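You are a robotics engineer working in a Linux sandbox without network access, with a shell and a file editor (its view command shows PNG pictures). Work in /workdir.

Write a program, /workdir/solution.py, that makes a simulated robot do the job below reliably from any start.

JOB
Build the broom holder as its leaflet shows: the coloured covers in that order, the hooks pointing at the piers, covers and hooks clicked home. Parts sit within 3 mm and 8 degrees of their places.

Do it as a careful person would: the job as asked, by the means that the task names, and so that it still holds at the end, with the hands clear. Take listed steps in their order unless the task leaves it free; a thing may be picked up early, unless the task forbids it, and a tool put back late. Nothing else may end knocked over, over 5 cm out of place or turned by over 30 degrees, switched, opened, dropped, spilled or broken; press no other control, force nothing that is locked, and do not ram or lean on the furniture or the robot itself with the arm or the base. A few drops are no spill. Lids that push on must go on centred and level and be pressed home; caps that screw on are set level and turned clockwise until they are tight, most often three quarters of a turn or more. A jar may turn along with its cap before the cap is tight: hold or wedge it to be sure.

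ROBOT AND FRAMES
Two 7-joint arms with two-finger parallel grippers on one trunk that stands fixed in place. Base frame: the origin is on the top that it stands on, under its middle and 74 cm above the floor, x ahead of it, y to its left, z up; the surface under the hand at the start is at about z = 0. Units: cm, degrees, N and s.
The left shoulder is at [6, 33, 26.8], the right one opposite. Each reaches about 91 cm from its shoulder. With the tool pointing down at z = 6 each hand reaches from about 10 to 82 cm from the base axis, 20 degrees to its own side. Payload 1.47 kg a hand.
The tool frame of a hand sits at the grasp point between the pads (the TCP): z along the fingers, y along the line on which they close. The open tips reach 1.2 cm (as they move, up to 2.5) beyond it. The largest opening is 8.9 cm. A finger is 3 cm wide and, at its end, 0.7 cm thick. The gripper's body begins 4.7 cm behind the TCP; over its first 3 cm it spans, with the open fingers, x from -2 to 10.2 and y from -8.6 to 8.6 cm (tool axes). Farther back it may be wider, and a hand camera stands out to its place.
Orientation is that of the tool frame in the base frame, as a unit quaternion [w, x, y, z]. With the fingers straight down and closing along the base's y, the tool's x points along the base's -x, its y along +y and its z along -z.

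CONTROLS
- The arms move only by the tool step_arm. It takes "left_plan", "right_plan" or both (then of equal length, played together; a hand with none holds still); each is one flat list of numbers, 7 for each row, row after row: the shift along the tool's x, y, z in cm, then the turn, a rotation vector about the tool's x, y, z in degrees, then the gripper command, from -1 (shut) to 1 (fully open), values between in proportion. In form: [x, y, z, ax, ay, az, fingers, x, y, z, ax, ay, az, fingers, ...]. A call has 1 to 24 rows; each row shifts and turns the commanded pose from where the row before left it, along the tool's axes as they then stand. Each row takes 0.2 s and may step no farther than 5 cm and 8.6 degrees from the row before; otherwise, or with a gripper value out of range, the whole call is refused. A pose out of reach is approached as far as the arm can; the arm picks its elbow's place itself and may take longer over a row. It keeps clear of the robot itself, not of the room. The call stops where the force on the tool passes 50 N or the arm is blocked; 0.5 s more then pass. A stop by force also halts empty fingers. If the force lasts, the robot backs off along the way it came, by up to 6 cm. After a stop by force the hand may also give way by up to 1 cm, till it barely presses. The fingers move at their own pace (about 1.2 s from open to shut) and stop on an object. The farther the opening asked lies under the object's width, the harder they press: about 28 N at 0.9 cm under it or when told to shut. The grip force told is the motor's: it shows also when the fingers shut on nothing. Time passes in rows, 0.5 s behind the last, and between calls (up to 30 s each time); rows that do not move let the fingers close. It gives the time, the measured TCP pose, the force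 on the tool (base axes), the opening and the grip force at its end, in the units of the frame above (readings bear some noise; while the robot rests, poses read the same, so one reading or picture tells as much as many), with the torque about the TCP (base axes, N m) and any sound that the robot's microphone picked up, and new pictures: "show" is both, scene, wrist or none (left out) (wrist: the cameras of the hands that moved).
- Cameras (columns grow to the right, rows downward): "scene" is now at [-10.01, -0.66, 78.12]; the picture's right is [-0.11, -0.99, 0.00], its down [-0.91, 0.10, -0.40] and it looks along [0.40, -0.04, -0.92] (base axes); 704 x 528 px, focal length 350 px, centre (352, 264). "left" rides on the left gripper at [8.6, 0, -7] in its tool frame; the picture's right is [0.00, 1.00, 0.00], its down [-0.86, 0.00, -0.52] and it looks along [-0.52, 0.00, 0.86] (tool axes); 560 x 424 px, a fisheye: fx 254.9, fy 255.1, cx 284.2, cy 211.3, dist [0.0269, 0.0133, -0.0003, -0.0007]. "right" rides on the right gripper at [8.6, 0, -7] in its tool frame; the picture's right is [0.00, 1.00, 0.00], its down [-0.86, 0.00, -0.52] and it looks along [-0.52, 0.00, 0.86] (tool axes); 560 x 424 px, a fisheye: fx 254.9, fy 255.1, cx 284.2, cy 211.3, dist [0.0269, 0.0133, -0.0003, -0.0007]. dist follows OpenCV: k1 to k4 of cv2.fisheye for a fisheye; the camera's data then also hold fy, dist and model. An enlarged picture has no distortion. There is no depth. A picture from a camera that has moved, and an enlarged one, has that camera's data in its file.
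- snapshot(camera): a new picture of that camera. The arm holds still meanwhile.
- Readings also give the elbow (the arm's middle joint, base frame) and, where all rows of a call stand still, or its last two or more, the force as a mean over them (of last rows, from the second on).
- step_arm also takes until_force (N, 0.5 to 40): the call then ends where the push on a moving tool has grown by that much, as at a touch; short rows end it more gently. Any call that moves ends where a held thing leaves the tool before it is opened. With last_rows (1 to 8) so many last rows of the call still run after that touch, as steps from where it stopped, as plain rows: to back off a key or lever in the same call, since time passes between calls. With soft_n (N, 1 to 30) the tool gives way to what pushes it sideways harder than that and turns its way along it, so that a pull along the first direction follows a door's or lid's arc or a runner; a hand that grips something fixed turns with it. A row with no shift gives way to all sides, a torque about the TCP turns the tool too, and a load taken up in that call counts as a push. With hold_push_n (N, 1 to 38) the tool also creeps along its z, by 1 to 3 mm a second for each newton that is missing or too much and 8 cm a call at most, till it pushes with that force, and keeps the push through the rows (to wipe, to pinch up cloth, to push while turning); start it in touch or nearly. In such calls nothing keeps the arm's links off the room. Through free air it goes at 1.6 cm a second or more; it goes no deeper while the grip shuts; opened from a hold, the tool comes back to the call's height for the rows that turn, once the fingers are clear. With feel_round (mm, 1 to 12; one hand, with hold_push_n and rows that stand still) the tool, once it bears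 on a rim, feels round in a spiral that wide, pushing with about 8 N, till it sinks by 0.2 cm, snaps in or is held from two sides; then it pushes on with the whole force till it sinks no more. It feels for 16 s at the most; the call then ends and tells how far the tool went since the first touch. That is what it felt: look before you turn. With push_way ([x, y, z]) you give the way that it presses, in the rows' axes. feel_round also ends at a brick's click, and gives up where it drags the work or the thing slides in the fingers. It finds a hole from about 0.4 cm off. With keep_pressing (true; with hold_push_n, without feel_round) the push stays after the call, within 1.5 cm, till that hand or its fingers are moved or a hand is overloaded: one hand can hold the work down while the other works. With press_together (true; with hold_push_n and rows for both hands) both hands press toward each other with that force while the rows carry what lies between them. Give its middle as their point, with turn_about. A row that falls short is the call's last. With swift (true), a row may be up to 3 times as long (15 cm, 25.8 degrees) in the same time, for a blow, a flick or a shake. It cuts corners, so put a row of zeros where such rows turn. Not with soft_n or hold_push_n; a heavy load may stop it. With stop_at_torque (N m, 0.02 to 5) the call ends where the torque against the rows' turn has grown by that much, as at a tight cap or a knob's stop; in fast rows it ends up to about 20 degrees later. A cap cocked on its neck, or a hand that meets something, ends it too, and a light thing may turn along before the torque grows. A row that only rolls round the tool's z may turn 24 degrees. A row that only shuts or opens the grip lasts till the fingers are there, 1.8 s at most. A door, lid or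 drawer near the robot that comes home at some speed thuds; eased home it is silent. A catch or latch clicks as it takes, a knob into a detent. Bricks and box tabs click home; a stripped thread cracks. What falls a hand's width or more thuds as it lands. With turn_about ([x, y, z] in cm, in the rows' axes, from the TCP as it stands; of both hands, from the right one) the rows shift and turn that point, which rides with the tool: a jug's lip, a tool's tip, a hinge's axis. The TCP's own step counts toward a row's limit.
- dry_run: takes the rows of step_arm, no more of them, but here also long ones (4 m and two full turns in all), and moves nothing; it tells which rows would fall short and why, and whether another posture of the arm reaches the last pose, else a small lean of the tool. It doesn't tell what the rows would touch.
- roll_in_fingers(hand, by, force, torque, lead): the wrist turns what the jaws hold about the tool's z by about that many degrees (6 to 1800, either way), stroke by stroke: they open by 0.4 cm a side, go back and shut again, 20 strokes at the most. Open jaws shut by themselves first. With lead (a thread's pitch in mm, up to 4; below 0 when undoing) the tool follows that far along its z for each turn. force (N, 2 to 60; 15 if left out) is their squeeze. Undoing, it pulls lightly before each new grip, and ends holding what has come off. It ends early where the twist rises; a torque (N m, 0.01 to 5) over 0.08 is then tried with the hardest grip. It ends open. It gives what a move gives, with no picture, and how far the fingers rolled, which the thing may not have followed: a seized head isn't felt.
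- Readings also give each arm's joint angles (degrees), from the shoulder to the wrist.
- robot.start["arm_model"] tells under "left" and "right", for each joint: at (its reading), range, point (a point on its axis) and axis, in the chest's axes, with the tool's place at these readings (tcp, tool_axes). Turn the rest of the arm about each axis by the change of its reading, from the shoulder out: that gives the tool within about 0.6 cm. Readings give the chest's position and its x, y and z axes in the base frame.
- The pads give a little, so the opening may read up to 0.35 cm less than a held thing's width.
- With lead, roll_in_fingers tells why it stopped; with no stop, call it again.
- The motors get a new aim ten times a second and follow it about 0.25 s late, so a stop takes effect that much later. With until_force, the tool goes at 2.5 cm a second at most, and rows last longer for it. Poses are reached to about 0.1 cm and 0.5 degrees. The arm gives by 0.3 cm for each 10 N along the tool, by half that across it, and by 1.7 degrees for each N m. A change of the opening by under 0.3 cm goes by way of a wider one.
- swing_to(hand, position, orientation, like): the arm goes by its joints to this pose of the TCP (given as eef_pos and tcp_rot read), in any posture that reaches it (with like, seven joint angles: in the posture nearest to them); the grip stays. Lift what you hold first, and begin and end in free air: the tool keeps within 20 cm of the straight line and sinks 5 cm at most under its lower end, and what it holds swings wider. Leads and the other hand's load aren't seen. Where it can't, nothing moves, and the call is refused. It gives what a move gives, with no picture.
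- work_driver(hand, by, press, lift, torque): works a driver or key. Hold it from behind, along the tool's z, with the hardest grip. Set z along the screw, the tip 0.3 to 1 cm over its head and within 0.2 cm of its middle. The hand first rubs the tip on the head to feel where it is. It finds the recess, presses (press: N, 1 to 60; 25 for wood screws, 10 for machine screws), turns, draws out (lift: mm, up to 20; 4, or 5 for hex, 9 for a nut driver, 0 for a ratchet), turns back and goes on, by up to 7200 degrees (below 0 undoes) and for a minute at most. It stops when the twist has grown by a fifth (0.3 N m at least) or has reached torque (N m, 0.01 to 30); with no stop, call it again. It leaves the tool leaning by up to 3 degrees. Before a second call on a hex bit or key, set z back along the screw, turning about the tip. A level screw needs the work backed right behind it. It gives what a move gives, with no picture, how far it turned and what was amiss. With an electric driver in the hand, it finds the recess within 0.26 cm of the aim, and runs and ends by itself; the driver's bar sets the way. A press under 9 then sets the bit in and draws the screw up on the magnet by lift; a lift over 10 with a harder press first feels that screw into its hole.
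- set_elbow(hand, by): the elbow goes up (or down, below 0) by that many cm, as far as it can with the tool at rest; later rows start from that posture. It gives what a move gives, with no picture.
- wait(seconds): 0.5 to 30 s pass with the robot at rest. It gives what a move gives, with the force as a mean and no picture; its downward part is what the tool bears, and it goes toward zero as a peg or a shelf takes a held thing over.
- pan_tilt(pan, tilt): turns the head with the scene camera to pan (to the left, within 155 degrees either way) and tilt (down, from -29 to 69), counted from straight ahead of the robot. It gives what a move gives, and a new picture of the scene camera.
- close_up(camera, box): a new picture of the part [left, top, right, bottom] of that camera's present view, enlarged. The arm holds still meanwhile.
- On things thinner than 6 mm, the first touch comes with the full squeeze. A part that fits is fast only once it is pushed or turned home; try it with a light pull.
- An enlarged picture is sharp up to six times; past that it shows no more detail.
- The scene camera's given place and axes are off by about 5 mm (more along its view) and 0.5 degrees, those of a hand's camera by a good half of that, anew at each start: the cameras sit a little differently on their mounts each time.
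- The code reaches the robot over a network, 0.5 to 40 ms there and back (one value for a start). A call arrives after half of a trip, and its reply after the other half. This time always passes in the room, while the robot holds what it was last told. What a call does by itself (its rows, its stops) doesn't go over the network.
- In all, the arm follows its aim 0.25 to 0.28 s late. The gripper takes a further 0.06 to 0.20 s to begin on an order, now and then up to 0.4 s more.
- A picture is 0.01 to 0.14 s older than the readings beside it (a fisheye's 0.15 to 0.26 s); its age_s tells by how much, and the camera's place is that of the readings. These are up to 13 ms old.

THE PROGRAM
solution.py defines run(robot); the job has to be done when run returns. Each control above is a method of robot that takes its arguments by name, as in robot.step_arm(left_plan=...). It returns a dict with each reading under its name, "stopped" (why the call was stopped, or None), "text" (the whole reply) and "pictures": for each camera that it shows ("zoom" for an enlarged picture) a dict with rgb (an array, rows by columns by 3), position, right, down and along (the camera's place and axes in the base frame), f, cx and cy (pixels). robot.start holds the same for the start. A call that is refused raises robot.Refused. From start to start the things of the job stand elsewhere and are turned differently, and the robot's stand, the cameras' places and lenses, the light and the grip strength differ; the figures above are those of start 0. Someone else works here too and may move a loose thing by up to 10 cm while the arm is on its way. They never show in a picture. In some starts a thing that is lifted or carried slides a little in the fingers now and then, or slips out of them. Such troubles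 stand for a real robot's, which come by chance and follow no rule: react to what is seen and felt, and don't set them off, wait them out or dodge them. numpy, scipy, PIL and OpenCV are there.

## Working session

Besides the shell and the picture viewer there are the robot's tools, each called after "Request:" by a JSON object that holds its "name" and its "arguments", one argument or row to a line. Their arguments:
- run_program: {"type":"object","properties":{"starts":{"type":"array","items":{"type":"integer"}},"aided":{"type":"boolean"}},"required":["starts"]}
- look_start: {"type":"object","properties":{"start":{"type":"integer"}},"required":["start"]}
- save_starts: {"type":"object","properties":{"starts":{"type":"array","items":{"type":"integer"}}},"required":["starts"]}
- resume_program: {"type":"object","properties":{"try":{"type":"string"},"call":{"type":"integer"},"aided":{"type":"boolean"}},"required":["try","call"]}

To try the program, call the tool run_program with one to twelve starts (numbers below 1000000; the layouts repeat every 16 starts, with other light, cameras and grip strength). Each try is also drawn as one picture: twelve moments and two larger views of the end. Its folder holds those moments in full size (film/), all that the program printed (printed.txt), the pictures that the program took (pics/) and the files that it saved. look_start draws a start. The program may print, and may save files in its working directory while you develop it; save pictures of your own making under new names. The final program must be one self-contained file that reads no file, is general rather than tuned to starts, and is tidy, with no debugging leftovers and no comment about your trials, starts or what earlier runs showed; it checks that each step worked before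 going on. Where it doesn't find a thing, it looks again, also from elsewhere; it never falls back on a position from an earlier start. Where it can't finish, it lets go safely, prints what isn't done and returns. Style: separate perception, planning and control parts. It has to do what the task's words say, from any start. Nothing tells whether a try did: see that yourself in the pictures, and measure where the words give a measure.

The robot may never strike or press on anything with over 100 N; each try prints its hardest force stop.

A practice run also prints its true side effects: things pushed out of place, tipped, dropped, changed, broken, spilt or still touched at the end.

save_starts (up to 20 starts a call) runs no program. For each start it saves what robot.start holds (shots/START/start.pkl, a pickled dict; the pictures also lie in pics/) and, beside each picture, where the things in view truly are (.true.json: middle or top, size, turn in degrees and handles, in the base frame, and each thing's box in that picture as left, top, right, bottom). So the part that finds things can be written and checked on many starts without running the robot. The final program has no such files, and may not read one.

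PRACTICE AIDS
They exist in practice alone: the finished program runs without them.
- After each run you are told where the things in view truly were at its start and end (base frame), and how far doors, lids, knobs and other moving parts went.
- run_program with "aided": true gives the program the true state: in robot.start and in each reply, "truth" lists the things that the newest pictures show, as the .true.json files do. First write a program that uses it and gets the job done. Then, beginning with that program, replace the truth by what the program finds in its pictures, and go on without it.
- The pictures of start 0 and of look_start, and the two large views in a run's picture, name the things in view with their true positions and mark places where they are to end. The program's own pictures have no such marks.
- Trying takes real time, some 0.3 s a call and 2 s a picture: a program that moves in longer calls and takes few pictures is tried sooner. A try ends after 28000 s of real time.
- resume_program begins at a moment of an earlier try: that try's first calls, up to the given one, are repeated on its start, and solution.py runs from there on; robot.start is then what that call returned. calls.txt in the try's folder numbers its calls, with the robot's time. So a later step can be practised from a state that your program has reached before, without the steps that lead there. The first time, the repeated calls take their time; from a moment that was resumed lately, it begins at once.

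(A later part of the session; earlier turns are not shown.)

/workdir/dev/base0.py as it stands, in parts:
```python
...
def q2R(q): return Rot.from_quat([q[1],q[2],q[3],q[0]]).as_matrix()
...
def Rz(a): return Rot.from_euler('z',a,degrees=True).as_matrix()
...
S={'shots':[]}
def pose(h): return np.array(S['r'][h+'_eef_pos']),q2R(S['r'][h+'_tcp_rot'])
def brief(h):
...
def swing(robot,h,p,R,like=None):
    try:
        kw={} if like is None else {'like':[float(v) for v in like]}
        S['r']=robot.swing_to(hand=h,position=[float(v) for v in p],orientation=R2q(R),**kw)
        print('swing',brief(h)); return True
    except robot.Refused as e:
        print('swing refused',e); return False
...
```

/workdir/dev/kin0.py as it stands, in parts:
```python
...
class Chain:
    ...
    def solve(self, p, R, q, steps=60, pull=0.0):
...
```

View /workdir/pics/a.png

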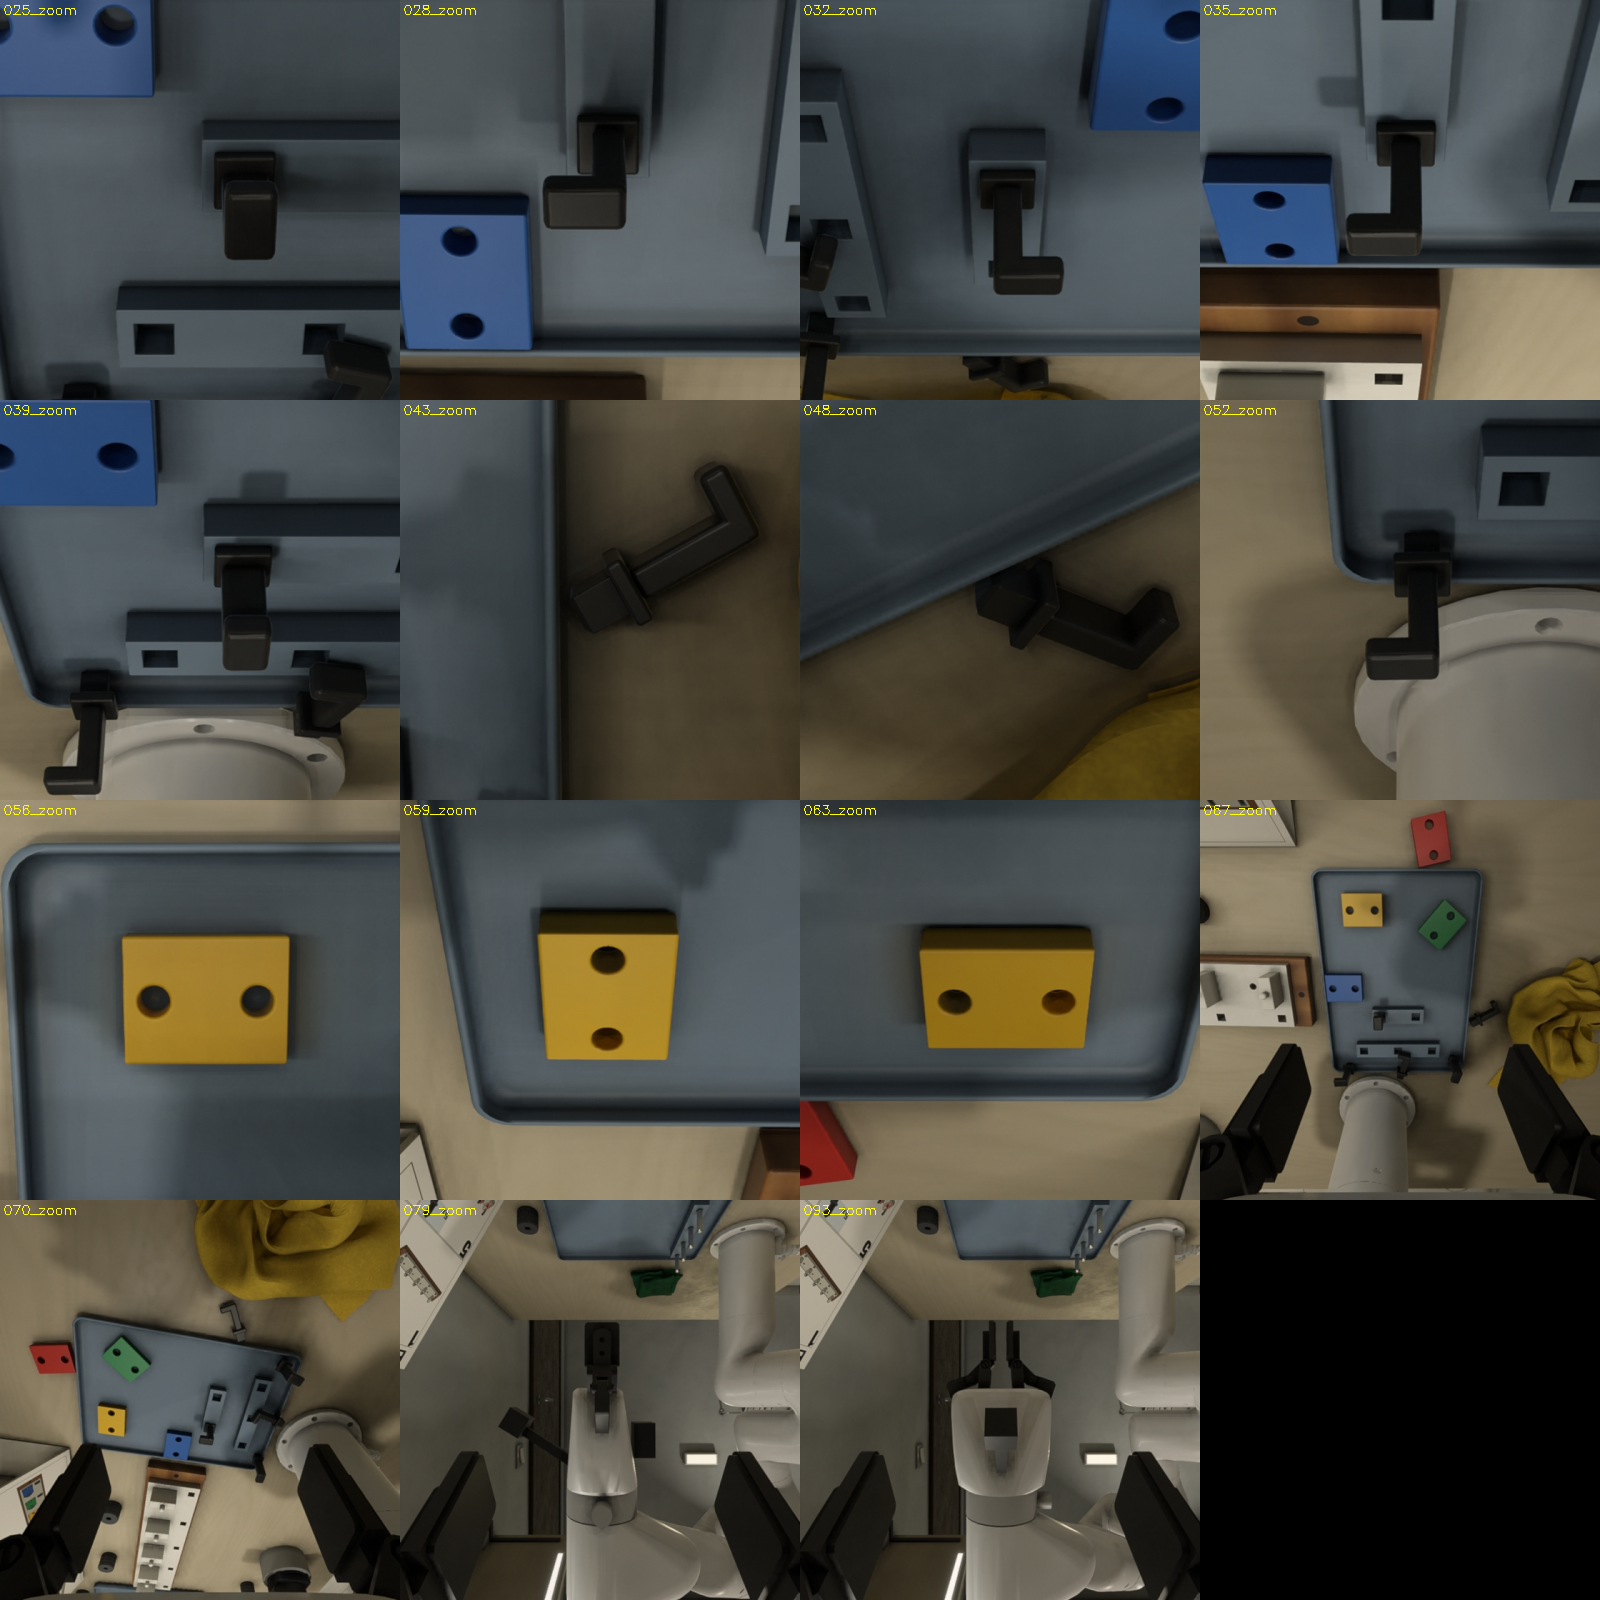

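```bash
cd /workdir; cat > dev/t1.py <<'E'
import sys; sys.path.insert(0,'dev')
from base0 import *
L=pickle.load(open('runs/003_start0/shots.pkl','rb')); Rr=pickle.load(open('runs/004_start0/shots.pkl','rb'))
for nm,sh in (('left',L),('right',Rr[:8])):
  for s in sh[:6]:
    p=s['pic']; r=s['r']; h=s['hand']
    T=q2R(r[h+'_tcp_rot']); tp=np.array(r[h+'_eef_pos'])
    C=np.array([p['right'],p['down'],p['along']]).T
    print(nm,(T.T@(p['position']-tp)).round(3),Rot.from_matrix(T.T@C).as_rotvec(degrees=True).round(2),p['f'],p['cx'],p['cy'])
def ortho(p,z,x0,x1,y0,y1,res,yaw,c):
    X,Y=np.meshgrid(np.arange(x0,x1,res),np.arange(y1,y0,-res))
    P=np.stack([X,Y,0*X+z],-1)@Rz(yaw).T+c
    C=np.array([p['right'],p['down'],p['along']]).T
    Q=(P-p['position'])@C
    u=p['f']*Q[...,0]/Q[...,2]+p['cx'];v=p['f']*Q[...,1]/Q[...,2]+p['cy']
    im=cv2.remap(p['rgb'][:,:,::-1].copy(),u.astype('f4'),v.astype('f4'),cv2.INTER_CUBIC)
    for x in range(int(x0),int(x1)+1,2): cv2.line(im,(int((x-x0)/res),0),(int((x-x0)/res),8),(0,0,255)); cv2.putText(im,str(x),(int((x-x0)/res),22),0,.4,(0,0,255))
    for y in range(int(y0),int(y1)+1): cv2.line(im,(0,int((y1-y)/res)),(8,int((y1-y)/res)),(0,0,255)); cv2.putText(im,str(y),(10,int((y1-y)/res)),0,.4,(0,0,255))
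    return im
cv2.imwrite('pics/a.png',np.vstack([ortho(L[i]['pic'],3.2,-21,21,-6,6,1/30,-91,[27.2,-5.2,0]) for i in (0,3)]))
E
python3 dev/t1.py
```

```text
left [ 8.68   0.105 -6.97 ] [-24.37 -24.53  87.59] 353.4 280.3 280.5
left [ 8.72  -0.01  -6.992] [-24.51 -24.49  87.6 ] 353.4 280.3 280.5
left [ 8.626 -0.075 -7.017] [-24.43 -24.37  87.66] 353.4 280.3 280.5
left [ 8.585 -0.054 -7.046] [-24.4  -24.31  87.58] 353.4 280.3 280.5
left [ 8.654 -0.059 -6.994] [-24.45 -24.4   87.57] 701.9 280.3 280.8
left [ 8.686 -0.02  -7.001] [-24.56 -24.5   87.58] 701.9 280.3 280.8
right [ 8.564 -0.    -7.053] [-24.44 -24.29  87.53] 353.4 280.3 280.5
right [ 8.66   0.075 -7.022] [-24.31 -24.47  87.63] 353.4 280.3 280.5
right [ 8.694 -0.034 -7.053] [-24.41 -24.46  87.53] 353.4 280.3 280.5
right [ 8.578  0.041 -7.017] [-24.39 -24.27  87.63] 353.4 280.3 280.5
right [ 8.588e+00  2.000e-03 -7.019e+00] [-24.48 -24.31  87.62] 353.4 280.3 280.5
right [ 8.544  0.023 -7.043] [-24.5  -24.33  87.54] 1236.8 280.7 281.3
```

View /workdir/pics/a.png

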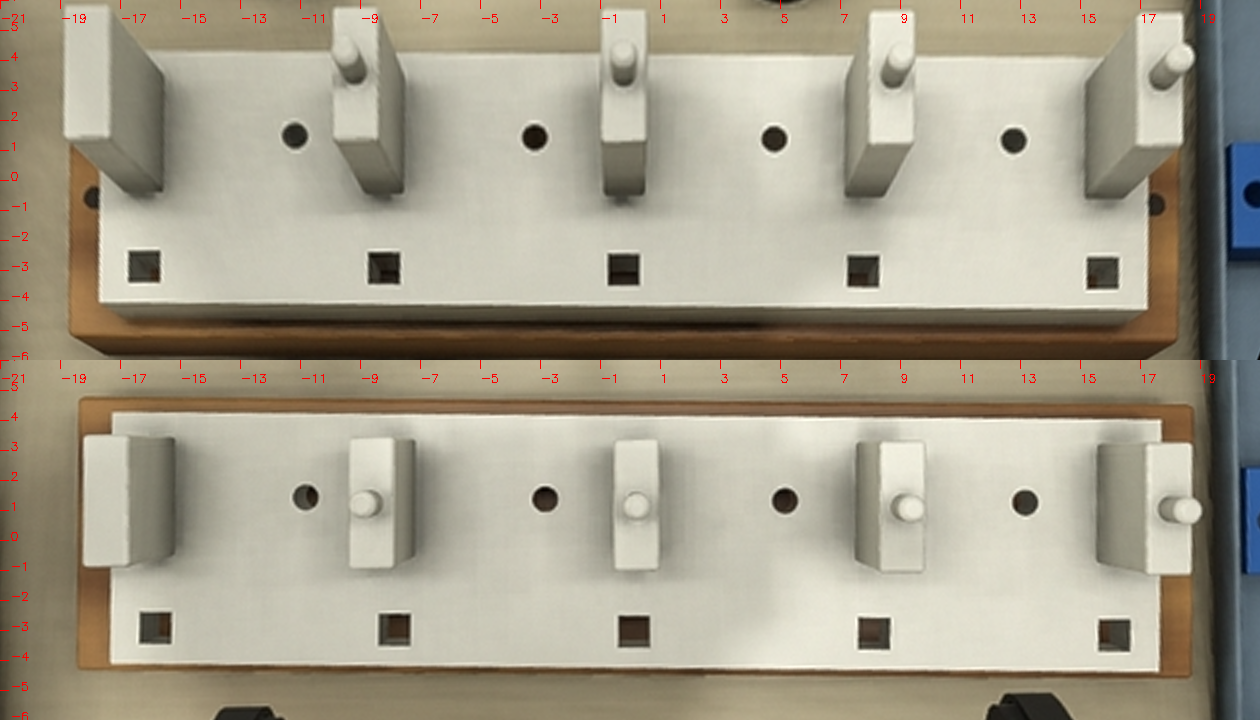

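```bash
cd /workdir; mkdir -p src; cat > src/a_geometry.py <<'E'
# --------------------------------------------------------------------------
# Geometry.  Poses are 4 x 4 matrices; units are cm, degrees and newtons.
# --------------------------------------------------------------------------

X, Y, Z = np.eye(3)


def unit(v):
    return v / np.linalg.norm(v, axis=-1, keepdims=True)


def shift(*p):
    T = np.eye(4)
    T[:3, 3] = p
    return T


def turn(axis, degrees=1.0):
    """The turn about an axis; with no angle given, the axis is a rotation vector."""
    T = np.eye(4)
    T[:3, :3] = cv2.Rodrigues(np.radians(degrees) * np.asarray(axis, float))[0]
    return T


def frame(x, y, z, origin):
    T = shift(*origin)
    T[:3, :3] = np.column_stack([x, y, z])
    return T


def inverse(T):
    return frame(*T[:3, :3], -T[:3, :3].T @ T[:3, 3])


def carry(T, points):
    return np.asarray(points, float) @ T[:3, :3].T + T[:3, 3]


def nudge(T, d):
    """T shifted by d[:3] and turned about its own origin by d[3:], both in the outer axes."""
    out = turn(d[3:]) @ T
    out[:3, 3] = T[:3, 3] + d[:3]
    return out


def difference(A, B):
    """The nudge that takes B to A."""
    spin = Rotation.from_matrix(A[:3, :3] @ B[:3, :3].T).as_rotvec(degrees=True)
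    return np.concatenate([A[:3, 3] - B[:3, 3], spin])


def gap(A, B):
    """Distance and angle between two poses."""
    d = difference(A, B)
    return np.linalg.norm(d[:3]), np.linalg.norm(d[3:])


def angle_between(a, b):
    return np.degrees(np.arccos(np.clip(unit(a) @ unit(b), -1, 1)))


def heading(v):
    return np.degrees(np.arctan2(v[1], v[0]))


def ring(radius, z, x=0.0, y=0.0, corners=24):
    a = np.linspace(0, 2 * np.pi, corners, endpoint=False)
    return np.column_stack([x + radius * np.cos(a), y + radius * np.sin(a), np.full(corners, z)])


def rectangle(half_x, half_y, z, x=0.0, y=0.0):
    return np.array([[x + i * half_x, y + j * half_y, z] for i, j in ((-1, -1), (1, -1), (1, 1), (-1, 1))])


class Solid:
    """A convex body, known by its corners and by the planes that bound it."""

    def __init__(self, corners, planes=None):
        self.corners = np.asarray(corners, float)
        if planes is None:
            planes = np.unique(ConvexHull(self.corners).equations.round(5), axis=0)
        self.planes = planes

    def at(self, T):
        return Solid(carry(T, self.corners), self.planes @ inverse(T))

    def clearance(self, points):
        """How far the points lie outside (a lower bound; negative inside)."""
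        return (points @ self.planes[:, :3].T + self.planes[:, 3]).max(-1)

    def meets(self, origin, rays, reach=np.inf):
        """Whether origin + t * ray is inside for some t between 0 and reach."""
        height = self.planes[:, :3] @ origin + self.planes[:, 3]
        slope = rays @ self.planes[:, :3].T
        t = -height / np.where(np.abs(slope) < 1e-9, 1e-9, slope)
        first = np.where(slope < 0, t, 0).max(1)
        last = np.where(slope < 0, np.inf, t).min(1)
        return np.maximum(first, 0) < np.minimum(last, reach)


def block(xs, ys, zs, bevel=0.0):
    corners = np.array(list(itertools.product(xs, ys, zs)), float)
    if bevel:
        inward = bevel * np.sign(corners.mean(0) - corners)
        corners = np.vstack([corners + inward * (1 - axis) for axis in np.eye(3)])
    return Solid(corners)


def drum(radius, z0, z1, x=0.0, y=0.0, bevel=0.0, corners=24):
    levels = [(radius, z0 + bevel), (radius, z1 - bevel)]
    if bevel:
        levels += [(radius - bevel, z0), (radius - bevel, z1)]
    return Solid(np.vstack([ring(r, z, x, y, corners) for r, z in levels]))


def placed(solids, T):
    return [solid.at(T) for solid in solids]


E
cat > src/c_edges.py <<'E'
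# --------------------------------------------------------------------------
# Perception 1: pictures, and fitting the edges of a known shape to them
# --------------------------------------------------------------------------

class View:
    """An enlarged picture of a hand camera, with the tool pose that it was taken from."""

    def __init__(self, picture, hand, tool, mount):
        self.image = cv2.GaussianBlur(picture['rgb'].astype(np.float32), (0, 0), 0.8)
        self.f, self.centre = picture['f'], np.array([picture['cx'], picture['cy']]) - 0.5
        self.size = np.array(self.image.shape[1::-1])
        self.hand, self.tool, self.mount = hand, tool, mount
        self.given = frame(picture['right'], picture['down'], picture['along'], picture['position'])
        self.screens = []

    @property
    def camera(self):
        return self.given @ self.mount

    def project(self, points):
        local = carry(inverse(self.camera), points)
        return self.f * local[..., :2] / np.maximum(local[..., 2:], 1e-3) + self.centre

    def rays(self, pixels):
        flat = (pixels - self.centre) / self.f
        return np.concatenate([flat, np.ones_like(flat[..., :1])], -1) @ self.camera[:3, :3].T

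    def scale(self, point):
        """Pixels per cm at this point."""
        return self.f / max(carry(inverse(self.camera), point)[2], 1.0)

    def inside(self, pixels, margin=0.0):
        return ((pixels >= margin) & (pixels <= self.size - 1 - margin)).all(-1)

    def hidden(self, solids, pixels, depth=np.inf):
        origin, rays = self.camera[:3, 3], self.rays(pixels)
        hit = np.zeros(len(pixels), bool)
        for solid in solids:
            hit |= solid.meets(origin, rays, depth)
        return hit


def lookup(image, pixels):
    """Bilinear samples of an image at an array of pixels with two leading axes."""
    return cv2.remap(image, pixels.astype(np.float32), None, cv2.INTER_LINEAR, borderMode=cv2.BORDER_REPLICATE)


def trace(view, T, corners, spacing):
    """Points along the outline of convex corners as the view sees it, with outward normals."""
    flat = view.project(carry(T, corners))
    a = cv2.convexHull(flat.astype(np.float32), returnPoints=False)[:, 0]
    b = np.roll(a, -1)
    length = np.linalg.norm(flat[b] - flat[a], axis=1) + 1e-9
    end = np.cumsum(length)
    count = int(np.clip(end[-1] / spacing, 8, 160))
    s = (np.arange(count) + 0.5) * end[-1] / count
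    k = np.searchsorted(end, s)
    points = corners[b[k]] + ((end[k] - s) / length[k])[:, None] * (corners[a[k]] - corners[b[k]])
    along = (flat[b[k]] - flat[a[k]]) / length[k, None]
    return points, np.column_stack([along[:, 1], -along[:, 0]])


def expected_edges(view, shape, T, others=(), spacing=5.0):
    """The shape's edges that the view should show: points (shape frame), normals and contrasts."""
    own, camera = placed(shape.solids, T), view.camera
    front = list(others) + view.screens
    found = [(np.zeros((0, 3)), np.zeros((0, 2)), np.zeros(0))]
    outlines = [] if shape.contrast is None else [(s.corners, None, shape.contrast) for s in shape.solids]
    for corners, facing, contrast in outlines + shape.marks:
        if facing is not None and unit(camera[:3, 3] - carry(T, corners.mean(0))) @ T[:3, :3] @ facing < 0.25:
            continue
        points, normals = trace(view, T, corners, spacing)
        found.append((points, normals, np.full(len(points), contrast + (10 if facing is None else 0))))
    points, normals, contrast = (np.concatenate(column) for column in zip(*found))
    rim = contrast > 5
    world = carry(T, points)
    pixels, depth = view.project(world), carry(inverse(camera), world)[:, 2]
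    keep = view.inside(pixels, 4) & (depth > 1)
    keep &= ~view.hidden(own, pixels + 2.5 * normals * rim[:, None], np.where(rim, np.inf, depth - 0.25))
    keep &= ~view.hidden(front, pixels + 2.5 * normals, depth - 0.25)
    return points[keep], normals[keep], (contrast - 10 * rim)[keep]


def edge_strength(view, pixels, normals, contrast, steps):
    """How sharply the colour changes across each edge, at these steps along its normal.

    A contrast of 1 asks for a darker inside, -1 for a lighter one, 0 for any change.
    """
    line = pixels[:, None] + steps[None, :, None] * normals[:, None]
    inner, outer = (lookup(view.image, line + side * normals[:, None]) for side in (-1.2, 1.2))
    change = (outer - inner) / np.sqrt(0.5 * (outer + inner).mean(-1, keepdims=True) + 10) / 8
    light = change.mean(-1)
    hue = np.linalg.norm(change - light[..., None], axis=-1)
    signed = light * contrast[:, None]
    return np.where(contrast[:, None] == 0, np.abs(light), np.maximum(signed, -0.3 * signed)) + hue


class Sighting:
    """The edges that one view shows within some reach (cm) of where a shape's edges are expected."""

    FAINT = 0.035

    def __init__(self, view, shape, T, reach, others=()):
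        self.view = view
        self.points, self.normals, contrast = expected_edges(view, shape, T, others)
        self.scale = view.scale(T[:3, 3])
        self.target = view.project(carry(T, self.points))
        self.strength = np.zeros(len(self.points))
        if not len(self.points):
            return
        span = int(np.clip(reach * self.scale, 3, 60))
        steps = np.arange(-span - 1.0, span + 2)
        s = edge_strength(view, self.target, self.normals, contrast, steps)
        left, middle, right = s[:, :-2], s[:, 1:-1], s[:, 2:]
        merit = np.sqrt(middle) * ((middle >= left) & (middle >= right)) * (1 - 0.5 * (steps[1:-1] / span) ** 2)
        best = np.arange(len(s)), merit.argmax(1)
        fine = 0.5 * (right[best] - left[best]) / np.maximum(2 * middle[best] - left[best] - right[best], 1e-6)
        self.target = self.target + (steps[1:-1][best[1]] + np.clip(fine, -0.5, 0.5))[:, None] * self.normals
        self.strength = np.where(merit[best] > 0, middle[best], 0)

    def errors(self, T):
        """Edge errors (cm), their weights, the points and the errors' slopes by the points."""
        view, world = self.view, carry(T, self.points)
        camera = view.camera
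        local = carry(inverse(camera), world)
        flat = local[:, :2] / local[:, 2:]
        error = ((view.f * flat + view.centre - self.target) * self.normals).sum(1) / self.scale
        slope = np.column_stack([self.normals, -(self.normals * flat).sum(1)]) * view.f / local[:, 2:] / self.scale
        weight = np.clip(self.strength / self.FAINT - 0.7, 0, 2) / 2
        return error, weight, world, slope @ camera[:3, :3].T

    def agreement(self, T):
        """For each expected edge point, how well (0 to 1) the picture bears it out."""
        error, weight, _, _ = self.errors(T)
        return np.minimum(2 * weight, 1) * np.exp(-0.5 * (error / (0.025 + 0.6 / self.scale)) ** 2)


def pose_slopes(world, slope, origin):
    return np.hstack([slope, np.radians(np.cross(world - origin, slope))])


def fit_shape(views, shape, T, doubt, reaches=(0.4, 0.2, 0.1, 0.06), others=()):
    """The pose near T whose edges best match the views, and the share of its edges that were seen.

    doubt gives how far T may be off, along and about the base axes, or a full 6 x 6 stiffness.
    """
    stiffness = np.diag(1 / np.square(doubt)) if np.ndim(doubt) == 1 else doubt
    guess = T
    for reach in reaches:
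        sightings = [Sighting(view, shape, T, reach, others) for view in views]
        for _ in range(4):
            H, g = stiffness.copy(), stiffness @ difference(T, guess)
            for sighting in sightings:
                error, weight, world, slope = sighting.errors(T)
                J = pose_slopes(world, slope, T[:3, 3])
                weight = weight / (1 + (error / (0.3 * reach)) ** 2) ** 2 / (0.05 + 0.5 * reach) ** 2
                H += J.T @ (weight[:, None] * J)
                g += J.T @ (weight * error)
            T = nudge(T, -np.linalg.solve(H, g))
    seen = np.concatenate([sighting.agreement(T) for sighting in sightings])
    return T, seen.sum() / max(len(seen), 25)


def calibrate(views, shape, T, mount, others=()):
    """Fit a level shape's pose and, in place, the camera's offset from its given pose."""
    stiffness = np.diag(1 / np.square([5, 5, 0.5, 0.02, 0.02, 10] + [0.5] * 3 + [0.7] * 3))
    guess = T
    for reach in (0.6, 0.4, 0.25, 0.12, 0.06, 0.06):
        sightings = [Sighting(view, shape, T, reach, others) for view in views]
        for _ in range(4):
            H = stiffness.copy()
            g = stiffness @ np.concatenate([difference(T, guess), difference(mount, np.eye(4))])
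            for sighting in sightings:
                error, weight, world, slope = sighting.errors(T)
                given, eye = sighting.view.given[:3, :3], sighting.view.camera[:3, 3]
                by_camera = -pose_slopes(world, slope, eye)
                J = np.hstack([pose_slopes(world, slope, T[:3, 3]), by_camera[:, :3] @ given, by_camera[:, 3:] @ given])
                weight = weight / (1 + (error / (0.3 * reach)) ** 2) ** 2 / (0.05 + 0.5 * reach) ** 2
                H += J.T @ (weight[:, None] * J)
                g += J.T @ (weight * error)
            step = -np.linalg.solve(H, g)
            T = nudge(T, step[:6])
            mount[:] = nudge(mount, step[6:])
    return T, [sighting.agreement(T).mean() if len(sighting.points) else 0.0 for sighting in sightings]


E
cat > src/0_head.py <<'E'
import itertools

import cv2
import numpy as np
from scipy import ndimage
from scipy.spatial import ConvexHull
from scipy.spatial.transform import Rotation

E
cat > dev/lib.py <<'E'
import glob,pickle,sys,time,os
for f in sorted(glob.glob('/workdir/src/*.py')): exec(compile(open(f).read(),f,'exec'))
def q2T(q,p):
    T=shift(*p); T[:3,:3]=Rotation.from_quat([q[1],q[2],q[3],q[0]]).as_matrix(); return T
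def oldviews(path,mount):
    out=[]
    for s in pickle.load(open(path,'rb')):
        h=s['hand']; r=s['r']
        out.append(View(s['pic'],h,q2T(r[h+'_tcp_rot'],r[h+'_eef_pos']),mount))
    return out
def draw(view,items,crop=None,size=400,gain=1.0,others=()):
    """items: list of (shape,T); crop: (point, half width cm)"""
    im=np.clip(255*(view.image/255)**(1/gain),0,255).astype(np.uint8)[:,:,::-1].copy()
    if crop is not None:
        c=view.project(np.array(crop[0],float)); w=crop[1]*view.scale(np.array(crop[0],float))
    else: c=view.size/2; w=view.size[0]/2
    s=size/2/w
    M=np.array([[s,0,size/2-s*c[0]],[0,s,size/2-s*c[1]]])
    im=cv2.warpAffine(im,M,(size,size),flags=cv2.INTER_CUBIC)
    for shape,T in items:
        P,n,c_=expected_edges(view,shape,T,others,spacing=max(1.5,4/s))
        for u in view.project(carry(T,P))@M[:,:2].T+M[:,2]:
            x,y=int(round(u[0])),int(round(u[1]))
            if 0<=x<size and 0<=y<size: im[y,x]=(0,255,0); im[y,max(x-1,0)]=(0,255,0)
    return im
def sheet(ims,cols,path='pics/a.png'):
    ims=list(ims)
    while len(ims)%cols: ims.append(np.zeros_like(ims[0]))
    cv2.imwrite(path,np.vstack([np.hstack(ims[i:i+cols]) for i in range(0,len(ims),cols)]))
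np.set_printoptions(precision=3,suppress=True,linewidth=200)
E
cat > dev/t2.py <<'E'
exec(open('dev/lib.py').read())
class Shape:
    def __init__(s,solids,contrast,marks): s.solids,s.contrast,s.marks=solids,contrast,marks
def rail(zp=3.2,sq=0.55,ys=-3.0,r=0.43,yr=1.3,px=17.5,py=4.2,zt=6.0):
    solids=[block((-19.5,19.5),(-4.8,4.8),(0,1.8)),block((-px,px),(-py,py),(1.8,zp))]
    for k in range(5):
        x=8*k-16
        solids.append(block((x-.7,x+.7),(yr-1.9,yr+1.9),(zp,zt)))
        if k: solids.append(drum(.4,zt,6.9,x,yr))
    marks=[(rectangle(sq,sq,zp,8*k-16,ys),Z,1) for k in range(5)]+[(ring(r,zp,8*k-11,yr),Z,1) for k in range(4)]+[(rectangle(px,py,zp),Z,-1)]
    return Shape(solids,None,marks)
T0=shift(27.2,-5.2,0)@turn(Z,-91)
CAM=frame([0,1,0],unit(np.array([-0.8556,0,-0.5176])),unit(np.array([-0.5176,0,0.8556])),[8.6,0,-7])
if __name__=='__main__':
  for path,n in (('runs/003_start0/shots.pkl',9),('runs/004_start0/shots.pkl',5)):
    for mode in ('given','tool'):
        mount=np.eye(4); V=oldviews(path,mount)[:n]
        if mode=='tool':
            for v in V: v.given=v.tool@CAM
        t=time.time()
        T,ag=calibrate(V,rail(),T0,mount)
        print(mode,T[:3,3],heading(T[:3,0]),difference(mount,np.eye(4)),np.array(ag),time.time()-t)
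        for v in V:
            T1,q=fit_shape([v],rail(),T,[1,1,.001,.001,.001,2],(0.15,0.08,0.06))
            print('   ',difference(T1,T),round(q,2))
E
python3 dev/t2.py
```

```text
given [27.191 -5.195 -0.001] -91.30902411255278 [-0.161 -0.06   0.004  0.009 -0.079 -0.115] [0.883 0.878 0.908 0.918 0.835 0.888 0.793 0.824 0.846] 0.18965363502502441
    [-0.015  0.021  0.     0.    -0.     0.044] 0.89
    [ 0.01  -0.006  0.    -0.    -0.     0.025] 0.89
    [ 0.015  0.01   0.     0.     0.    -0.017] 0.93
    [-0.008 -0.005  0.     0.     0.     0.001] 0.92
    [ 0.001  0.012 -0.    -0.    -0.    -0.004] 0.86
    [ 0.    -0.002 -0.    -0.    -0.    -0.012] 0.89
    [ 0.009 -0.02   0.    -0.    -0.    -0.014] 0.81
    [ 0.017  0.036 -0.    -0.    -0.     0.141] 0.9
    [-0.025  0.003  0.    -0.    -0.    -0.012] 0.9
tool [27.209 -5.221  0.016] -91.33408907848744 [-0.13  -0.018 -0.036  0.16  -0.129 -0.06 ] [0.902 0.89  0.92  0.918 0.83  0.786 0.797 0.819 0.85 ] 0.24656939506530762
    [-0.001  0.015  0.    -0.    -0.     0.008] 0.9
    [-0.007 -0.004  0.    -0.    -0.    -0.   ] 0.88
    [ 0.005 -0.008  0.    -0.     0.     0.037] 0.93
    [-0.001  0.016  0.    -0.     0.    -0.024] 0.92
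    [-0.007 -0.02  -0.    -0.    -0.    -0.031] 0.85
    [ 0.006  0.005 -0.    -0.    -0.    -0.002] 0.79
    [ 0.012  0.006 -0.     0.     0.    -0.047] 0.8
    [ 0.02   0.032 -0.    -0.     0.    -0.202] 0.9
    [-0.011 -0.03  -0.     0.    -0.    -0.087] 0.89
given [27.164 -5.194  0.082] -91.37197626801424 [-0.177  0.151  0.039  0.205  0.004 -0.052] [0.843 0.872 0.798 0.797 0.905] 0.12156939506530762
    [-0.008 -0.053  0.    -0.     0.    -0.026] 0.89
    [-0.005 -0.001  0.    -0.     0.    -0.011] 0.87
    [ 0.002 -0.054  0.    -0.    -0.     0.031] 0.84
    [ 0.001 -0.021 -0.    -0.    -0.     0.018] 0.81
    [ 0.017  0.003 -0.    -0.     0.    -0.074] 0.92
tool [27.203 -5.144 -0.051] -91.35037047488689 [-0.185  0.071  0.12   0.222 -0.004 -0.061] [0.858 0.87  0.797 0.831 0.916] 0.2405688762664795
    [-0.004 -0.015  0.     0.     0.    -0.079] 0.87
    [-0.014 -0.001  0.    -0.     0.     0.049] 0.88
    [ 0.001 -0.038  0.    -0.    -0.    -0.017] 0.82
    [ 0.002 -0.001  0.     0.     0.     0.066] 0.84
    [ 0.008  0.005 -0.     0.    -0.    -0.058] 0.92
```

```bash
cd /workdir; cat > dev/t3.py <<'E'
exec(open('dev/t2.py').read().split("if __name__")[0])
for path in ('runs/003_start0/shots.pkl','runs/004_start0/shots.pkl'):
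    V=oldviews(path,np.eye(4)); sh=pickle.load(open(path,'rb'))
    for v,s in zip(V,sh):
        print(v.hand,s['r']['t'],v.tool[:3,3],difference(v.given,v.tool@CAM))
E
python3 dev/t3.py
```

```text
left 13.5 [20.01 -5.01 21.59] [-0.08   0.105 -0.03  -0.088 -0.026 -0.045]
left 19.6 [26.98  2.03 21.59] [-0.01   0.12  -0.008 -0.094 -0.024 -0.034]
left 22.9 [34.02 -5.   21.6 ] [ 0.026  0.076  0.017 -0.061 -0.043 -0.071]
left 25.3 [25.3  -4.96 20.87] [-0.034  0.054  0.035 -0.057 -0.092 -0.003]
left 27.7 [29.03  9.04 14.83] [-0.004  0.08  -0.006 -0.021 -0.026  0.015]
left 30.3 [27.01 13.71 13.13] [-0.02   0.082 -0.028 -0.129 -0.052 -0.002]
left 34.4 [ 25.55 -14.51  14.82] [-0.039  0.077  0.015 -0.028 -0.08  -0.039]
left 40.5 [16.02 -5.02 14.21] [-0.052  0.068 -0.009 -0.158  0.031  0.056]
left 45.3 [27.03  3.39 12.83] [-0.073  0.072 -0.032 -0.027 -0.121  0.067]
left 48.5 [22.72 28.5  17.34] [-0.024  0.069  0.017 -0.055 -0.071 -0.023]
left 51.1 [19.81 24.34 17.37] [-0.044  0.06   0.004 -0.139  0.056 -0.075]
left 54.8 [33.25  6.43 12.56] [-0.057  0.062  0.007 -0.12  -0.049 -0.029]
left 61.4 [38.1   7.14 13.46] [-0.032  0.107  0.005  0.006 -0.061 -0.002]
right 8.9 [33.98 -5.   21.64] [-0.036  0.     0.053 -0.076 -0.081  0.079]
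right 12.6 [ 27.03 -12.    21.67] [-0.074 -0.06   0.022 -0.052 -0.081 -0.078]
right 19.4 [20.   -5.03 21.61] [-0.094 -0.034  0.053 -0.041 -0.011  0.027]
right 25.2 [25.21 -4.96 20.82] [-0.027 -0.041  0.006 -0.068 -0.128 -0.052]
right 28.1 [ 34.34 -13.72  16.87] [-0.005  0.002  0.022 -0.104  0.06   0.029]
right 31.2 [ 26.18 -33.04  14.75] [-0.056 -0.023  0.043 -0.095 -0.019  0.063]
right 34.6 [ 23.31 -35.85  14.8 ] [-0.065 -0.05   0.024 -0.098  0.08  -0.059]
right 38.8 [ 23.26 -23.76  13.59] [-0.039  0.009 -0.007 -0.126 -0.036  0.015]
right 42.5 [ 23.28 -42.17  13.56] [-0.071 -0.056  0.036 -0.127  0.028  0.001]
right 45.3 [ 32.55 -32.97  13.63] [-0.026 -0.02   0.014 -0.082 -0.037  0.067]
right 50.1 [ 21.34 -47.65  11.24] [-0.026 -0.006  0.03  -0.012 -0.047  0.039]
right 55.2 [ 23.96 -44.54  10.58] [-0.027  0.004  0.039 -0.035 -0.081  0.012]
right 58.8 [ 22.85 -28.6   14.05] [-0.018  0.     0.02  -0.094 -0.046  0.042]
right 61.8 [ 35.55 -32.31  11.61] [-0.001 -0.001  0.027 -0.135 -0.007  0.018]
right 65.0 [ 37.28 -35.79  11.09] [-0.042 -0.04   0.02  -0.205  0.033  0.106]
right 68.3 [ 33.78 -32.28  11.09] [-0.087 -0.018  0.007 -0.093 -0.024  0.044]
right 73.2 [ 30.86 -36.99  25.11] [-0.026 -0.004  0.065 -0.052 -0.063  0.077]
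right 76.3 [ 26.75 -46.93  23.75] [-0.062 -0.042  0.024 -0.117 -0.119 -0.005]
right 86.4 [ 32.96 -11.45  34.92] [-0.049 -0.027  0.015 -0.068  0.012 -0.016]
left 86.4 [33.04 10.03 24.99] [-0.03   0.073  0.    -0.101  0.008  0.018]
right 91.8 [ 32.96 -11.45  34.92] [-0.059 -0.027  0.015 -0.068  0.009 -0.016]
left 91.8 [32.89 10.07 25.05] [-0.044  0.062  0.007 -0.073 -0.099  0.061]
right 98.8 [ 32.96 -11.45  34.92] [-0.049 -0.027  0.015 -0.068  0.006 -0.016]
left 98.8 [33.09  9.93 25.04] [-0.049  0.05   0.012 -0.114 -0.044 -0.078]
```

```bash
cd /workdir; python3 - <<'E'
s=open('src/c_edges.py').read()
s=s.replace("""        self.given = frame(picture['right'], picture['down'], picture['along'], picture['position'])
""","").replace("return self.given @ self.mount","return self.tool @ self.mount")
s=s.replace("""    guess = T
    for reach in (0.6""","""    guess, given = T, mount.copy()
    for reach in (0.6""").replace("difference(mount, np.eye(4))","difference(mount, given)")
s=s.replace("given, eye = sighting.view.given[:3, :3]","axes, eye = sighting.view.tool[:3, :3]").replace("by_camera[:, :3] @ given, by_camera[:, 3:] @ given","by_camera[:, :3] @ axes, by_camera[:, 3:] @ axes")
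s=s.replace("the camera's offset from its given pose","the camera's pose on the hand")
open('src/c_edges.py','w').write(s)
E
cat > dev/t4.py <<'E'
exec(open('dev/t2.py').read().split("if __name__")[0])
ml,mr=CAM.copy(),CAM.copy()
VL=oldviews('runs/003_start0/shots.pkl',ml); VR=oldviews('runs/004_start0/shots.pkl',mr)
TL,_=calibrate(VL[:9],rail(),T0,ml); TR,_=calibrate(VR[:5],rail(),T0,mr)
def tune(make,par,insts,keys=None,steps=(0.08,0.04,0.02,0.01)):
    """insts: list of [views,T,doubt]"""
    def score(p,refit=False):
        sh=make(**p); tot=0
        for I in insts:
            T,q=fit_shape(I[0],sh,I[1],I[2],(0.08,0.05))
            if refit: I[1]=T
            a=[]
            for v in I[0]:
                s=Sighting(v,sh,T,0.1); e,w,_,_=s.errors(T); a.append(w*np.exp(-.5*(e/0.025)**2))
            tot+=np.concatenate(a).mean()
        return tot/len(insts)
    for st in steps:
        best=score(par,True)
        for rep in range(2):
            for k in keys or par:
                for d in (st,-st):
                    while True:
                        p=dict(par); p[k]+=d; s=score(p)
                        if s>best+1e-4: best,par=s,p
                        else: break
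    print({k:round(v,2) for k,v in par.items()},round(best,3)); return par
def hook(st=.5,zs=1.0,co=.8,zc=1.3,sx=.55,sy=.4,zt=4.5,nt=.75,ny=1.5,rise=0.0,bv=.06,tap=0.05):
    nose=block((-sx,sx),(-sy,ny),(zt-nt,zt),bv).corners; nose[:,2]+=rise*(nose[:,1]-ny)
    stub=Solid(np.vstack([rectangle(st-tap,st-tap,0),rectangle(st,st,.15),rectangle(st,st,zs)]))
    return Shape([stub,block((-co,co),(-co,co),(zs,zc),bv),block((-sx,sx),(-sy,sy),(zc,zt-.2),bv),Solid(nose)],1,[])
if __name__=='__main__':
    A=shift(23.35,-34.0,0.5)@turn(Z,-90)
    B=shift(23.3,-48.7,0.8)@turn(Z,119)@turn(Y,94)@shift(0,-.35,-2.25)
    D=shift(14.6,-28.95,0.4)@turn(Z,1)
    free=[.5,.5,.5,10,10,10]
    insts=[[VR[5:10],A,free],[VR[10:12],B,free],[[VR[12],VR[9]],D,free]]
    for I in insts: I[1],q=fit_shape(I[0],hook(),I[1],I[2]); print(I[1][:3,3],q)
    par=tune(hook,dict(st=.5,zs=1.0,co=.8,zc=1.3,sx=.55,sy=.4,zt=4.5,nt=.75,ny=1.5,rise=0.0,bv=.06,tap=0.05),insts,keys='st zs co zc sx sy zt nt ny rise bv tap'.split(),steps=(.06,.02))
    for I in insts: print(I[1])
    sheet([draw(v,[(hook(**par),I[1])],(carry(I[1],[0,.3,2.3]),3),gain=1.8) for I in insts for v in I[0]][1:],4)
E
time python3 dev/t4.py
```

```text
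[ 23.318 -34.005   0.565] 0.5991939499333506
[ 24.808 -50.42    0.973] 0.34558403054543707
[ 14.506 -28.987   0.403] 0.7125385803160516
{'st': 0.48, 'zs': 0.96, 'co': 0.8, 'zc': 1.46, 'sx': 0.57, 'sy': 0.4, 'zt': 4.44, 'nt': 0.71, 'ny': 1.46, 'rise': 0.02, 'bv': 0.12, 'tap': -0.01} 0.575
[[ -0.      1.      0.004  23.326]
 [ -1.     -0.      0.009 -34.008]
 [  0.009  -0.004   1.      0.57 ]
 [  0.      0.      0.      1.   ]]
[[  0.12   -0.839  -0.531  24.803]
 [ -0.08   -0.542   0.837 -50.426]
 [ -0.989  -0.058  -0.133   0.921]
 [  0.      0.      0.      1.   ]]
[[  1.      0.001  -0.024  14.538]
 [ -0.      1.      0.006 -28.991]
 [  0.024  -0.006   1.      0.39 ]
 [  0.      0.      0.      1.   ]]
real	0m8.839s
user	0m8.834s
sys	0m0.199s
```

View /workdir/pics/a.png

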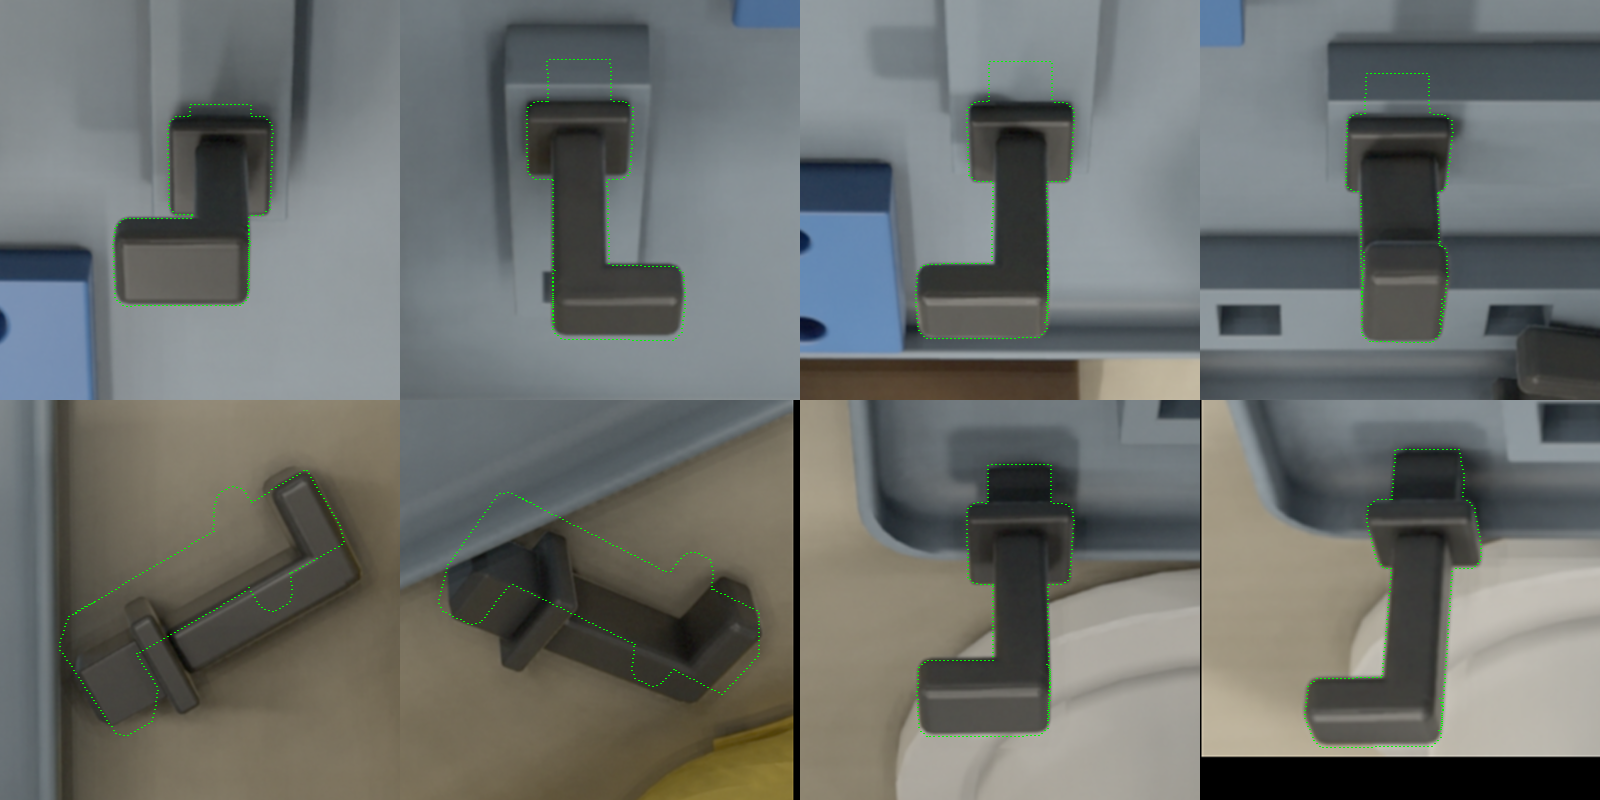

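```bash
cd /workdir; cat > dev/t5.py <<'E'
exec(open('dev/t4.py').read().split("if __name__")[0])
free=[.5,.5,.5,10,10,10]
A=shift(23.35,-34.0,0.5)@turn(Z,-90)
B=shift(23.3,-48.7,0.8)@turn(Z,-61)@turn(Y,94)@shift(0,-.35,-2.25)
D=shift(14.6,-28.95,0.4)@turn(Z,1)
insts=[[VR[5:10],A,free],[VR[10:12],B,free],[[VR[10]],B,free],[[VR[12],VR[9]],D,free]]
for I in insts: I[1],q=fit_shape(I[0],hook(),I[1],I[2]); print(I[1][:3,3],q)
par=tune(hook,dict(st=.5,zs=1.0,co=.8,zc=1.3,sx=.55,sy=.4,zt=4.5,nt=.75,ny=1.5,rise=0.0,bv=.1,tap=0.05),insts,keys='st zs co zc sx sy nt ny bv tap'.split(),steps=(.04,.02))
ims=[draw(v,[(hook(**par),I[1])],(carry(I[1],[0,.3,2.3]),3),gain=1.8) for I in insts[1:2] for v in I[0]]
print(insts[1][1])
def cover(a=2.4,b=1.9,h=1.1,r=.47,d=1.5,bv=.04):
    return Shape([block((-a,a),(-b,b),(0,h),bv)],0,[(ring(r,h,x),Z,1) for x in (-d,d)])
C=[[VR[13:16],shift(37.3,-32.3,.4)@turn(Z,-90),[.5,.5,.5,2,2,10]]]
C[0][1],q=fit_shape(C[0][0],cover(),C[0][1],C[0][2]); par=tune(cover,dict(a=2.4,b=1.9,h=1.1,r=.47,d=1.5,bv=.04),C,steps=(.04,.01)); print(C[0][1][:3,3])
ims+=[draw(v,[(cover(**par),C[0][1])],(C[0][1][:3,3],3.3),gain=1.3) for v in C[0][0][:2]]
def roller(R=1.63,h=2.7,r=.44,bv=.08):
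    return Shape([drum(R,0,h,bevel=bv,corners=36)],1,[(ring(r,h-.08),Z,1)])
C=[[VL[11:13],shift(38.1,6.4,0),[.5,.5,.05,2,2,10]]]
C[0][1],q=fit_shape(C[0][0],roller(),C[0][1],C[0][2]); par=tune(roller,dict(R=1.63,h=2.7,r=.44,bv=.08),C,steps=(.04,.01)); print(C[0][1][:3,3])
ims+=[draw(v,[(roller(**par),C[0][1])],(C[0][1][:3,3]+Z*1.3,3),gain=1.5) for v in C[0][0][:1]]
def axle(r=.4,bv=.1,h=4.9):
    return Shape([drum(r,1.4,h,bevel=bv)],0,[(ring(r-bv,h),Z,-1)])
C=[[VL[9:11],shift(18.3,y,.4),[.5,.5,.05,2,2,10]] for y in (21.9,26.3,30.7,35.1)]
for I in C: I[1],q=fit_shape(I[0],axle(),I[1],I[2]); print(I[1][:3,3],I[1][:3,2],q)
ims+=[draw(v,[(axle(),C[1][1])],(C[1][1][:3,3]+Z*3.3,2.5),gain=1.5) for v in C[0][0]]
def piers(hx=.7,hy=1.9,zt=5.9,r=.4,zs=6.9,bv=.1,yr=1.3):
    so=[]
    for k in range(5):
        x=8*k-16
        so.append(block((x-hx,x+hx),(yr-hy,yr+hy),(3.2,zt),.06))
        if k: so.append(drum(r,zt-.1,zs,x,yr,bv))
    return Shape(so,0,[])
C=[[VL[4:9],TL,[.001,.001,.001,.001,.001,.001]]]
par=tune(piers,dict(hx=.7,hy=1.9,zt=5.9,r=.4,zs=6.9,bv=.1,yr=1.3),C,steps=(.05,.02))
ims+=[draw(VL[8],[(piers(**par),TL)])]
tune(rail,dict(sq=0.55,ys=-3.0,r=0.43,yr=1.3,px=17.5,py=4.2),[[VL[:9],TL,[.1,.1,.1,.01,.01,.1]]],steps=(.03,.01))
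sheet(ims,4)
E
time python3 dev/t5.py
```

```text
Traceback (most recent call last):
  File "/workdir/dev/t5.py", line 1, in <module>
    exec(open('dev/t4.py').read().split("if __name__")[0])
    ~~~~^^^^^^^^^^^^^^^^^^^^^^^^^^^^^^^^^^^^^^^^^^^^^^^^^^
  File "<string>", line 1
    exec(open('dev/t2.py').read().split("
                                        ^
SyntaxError: unterminated string literal (detected at line 1)

real	0m0.047s
user	0m0.039s
sys	0m0.004s
```

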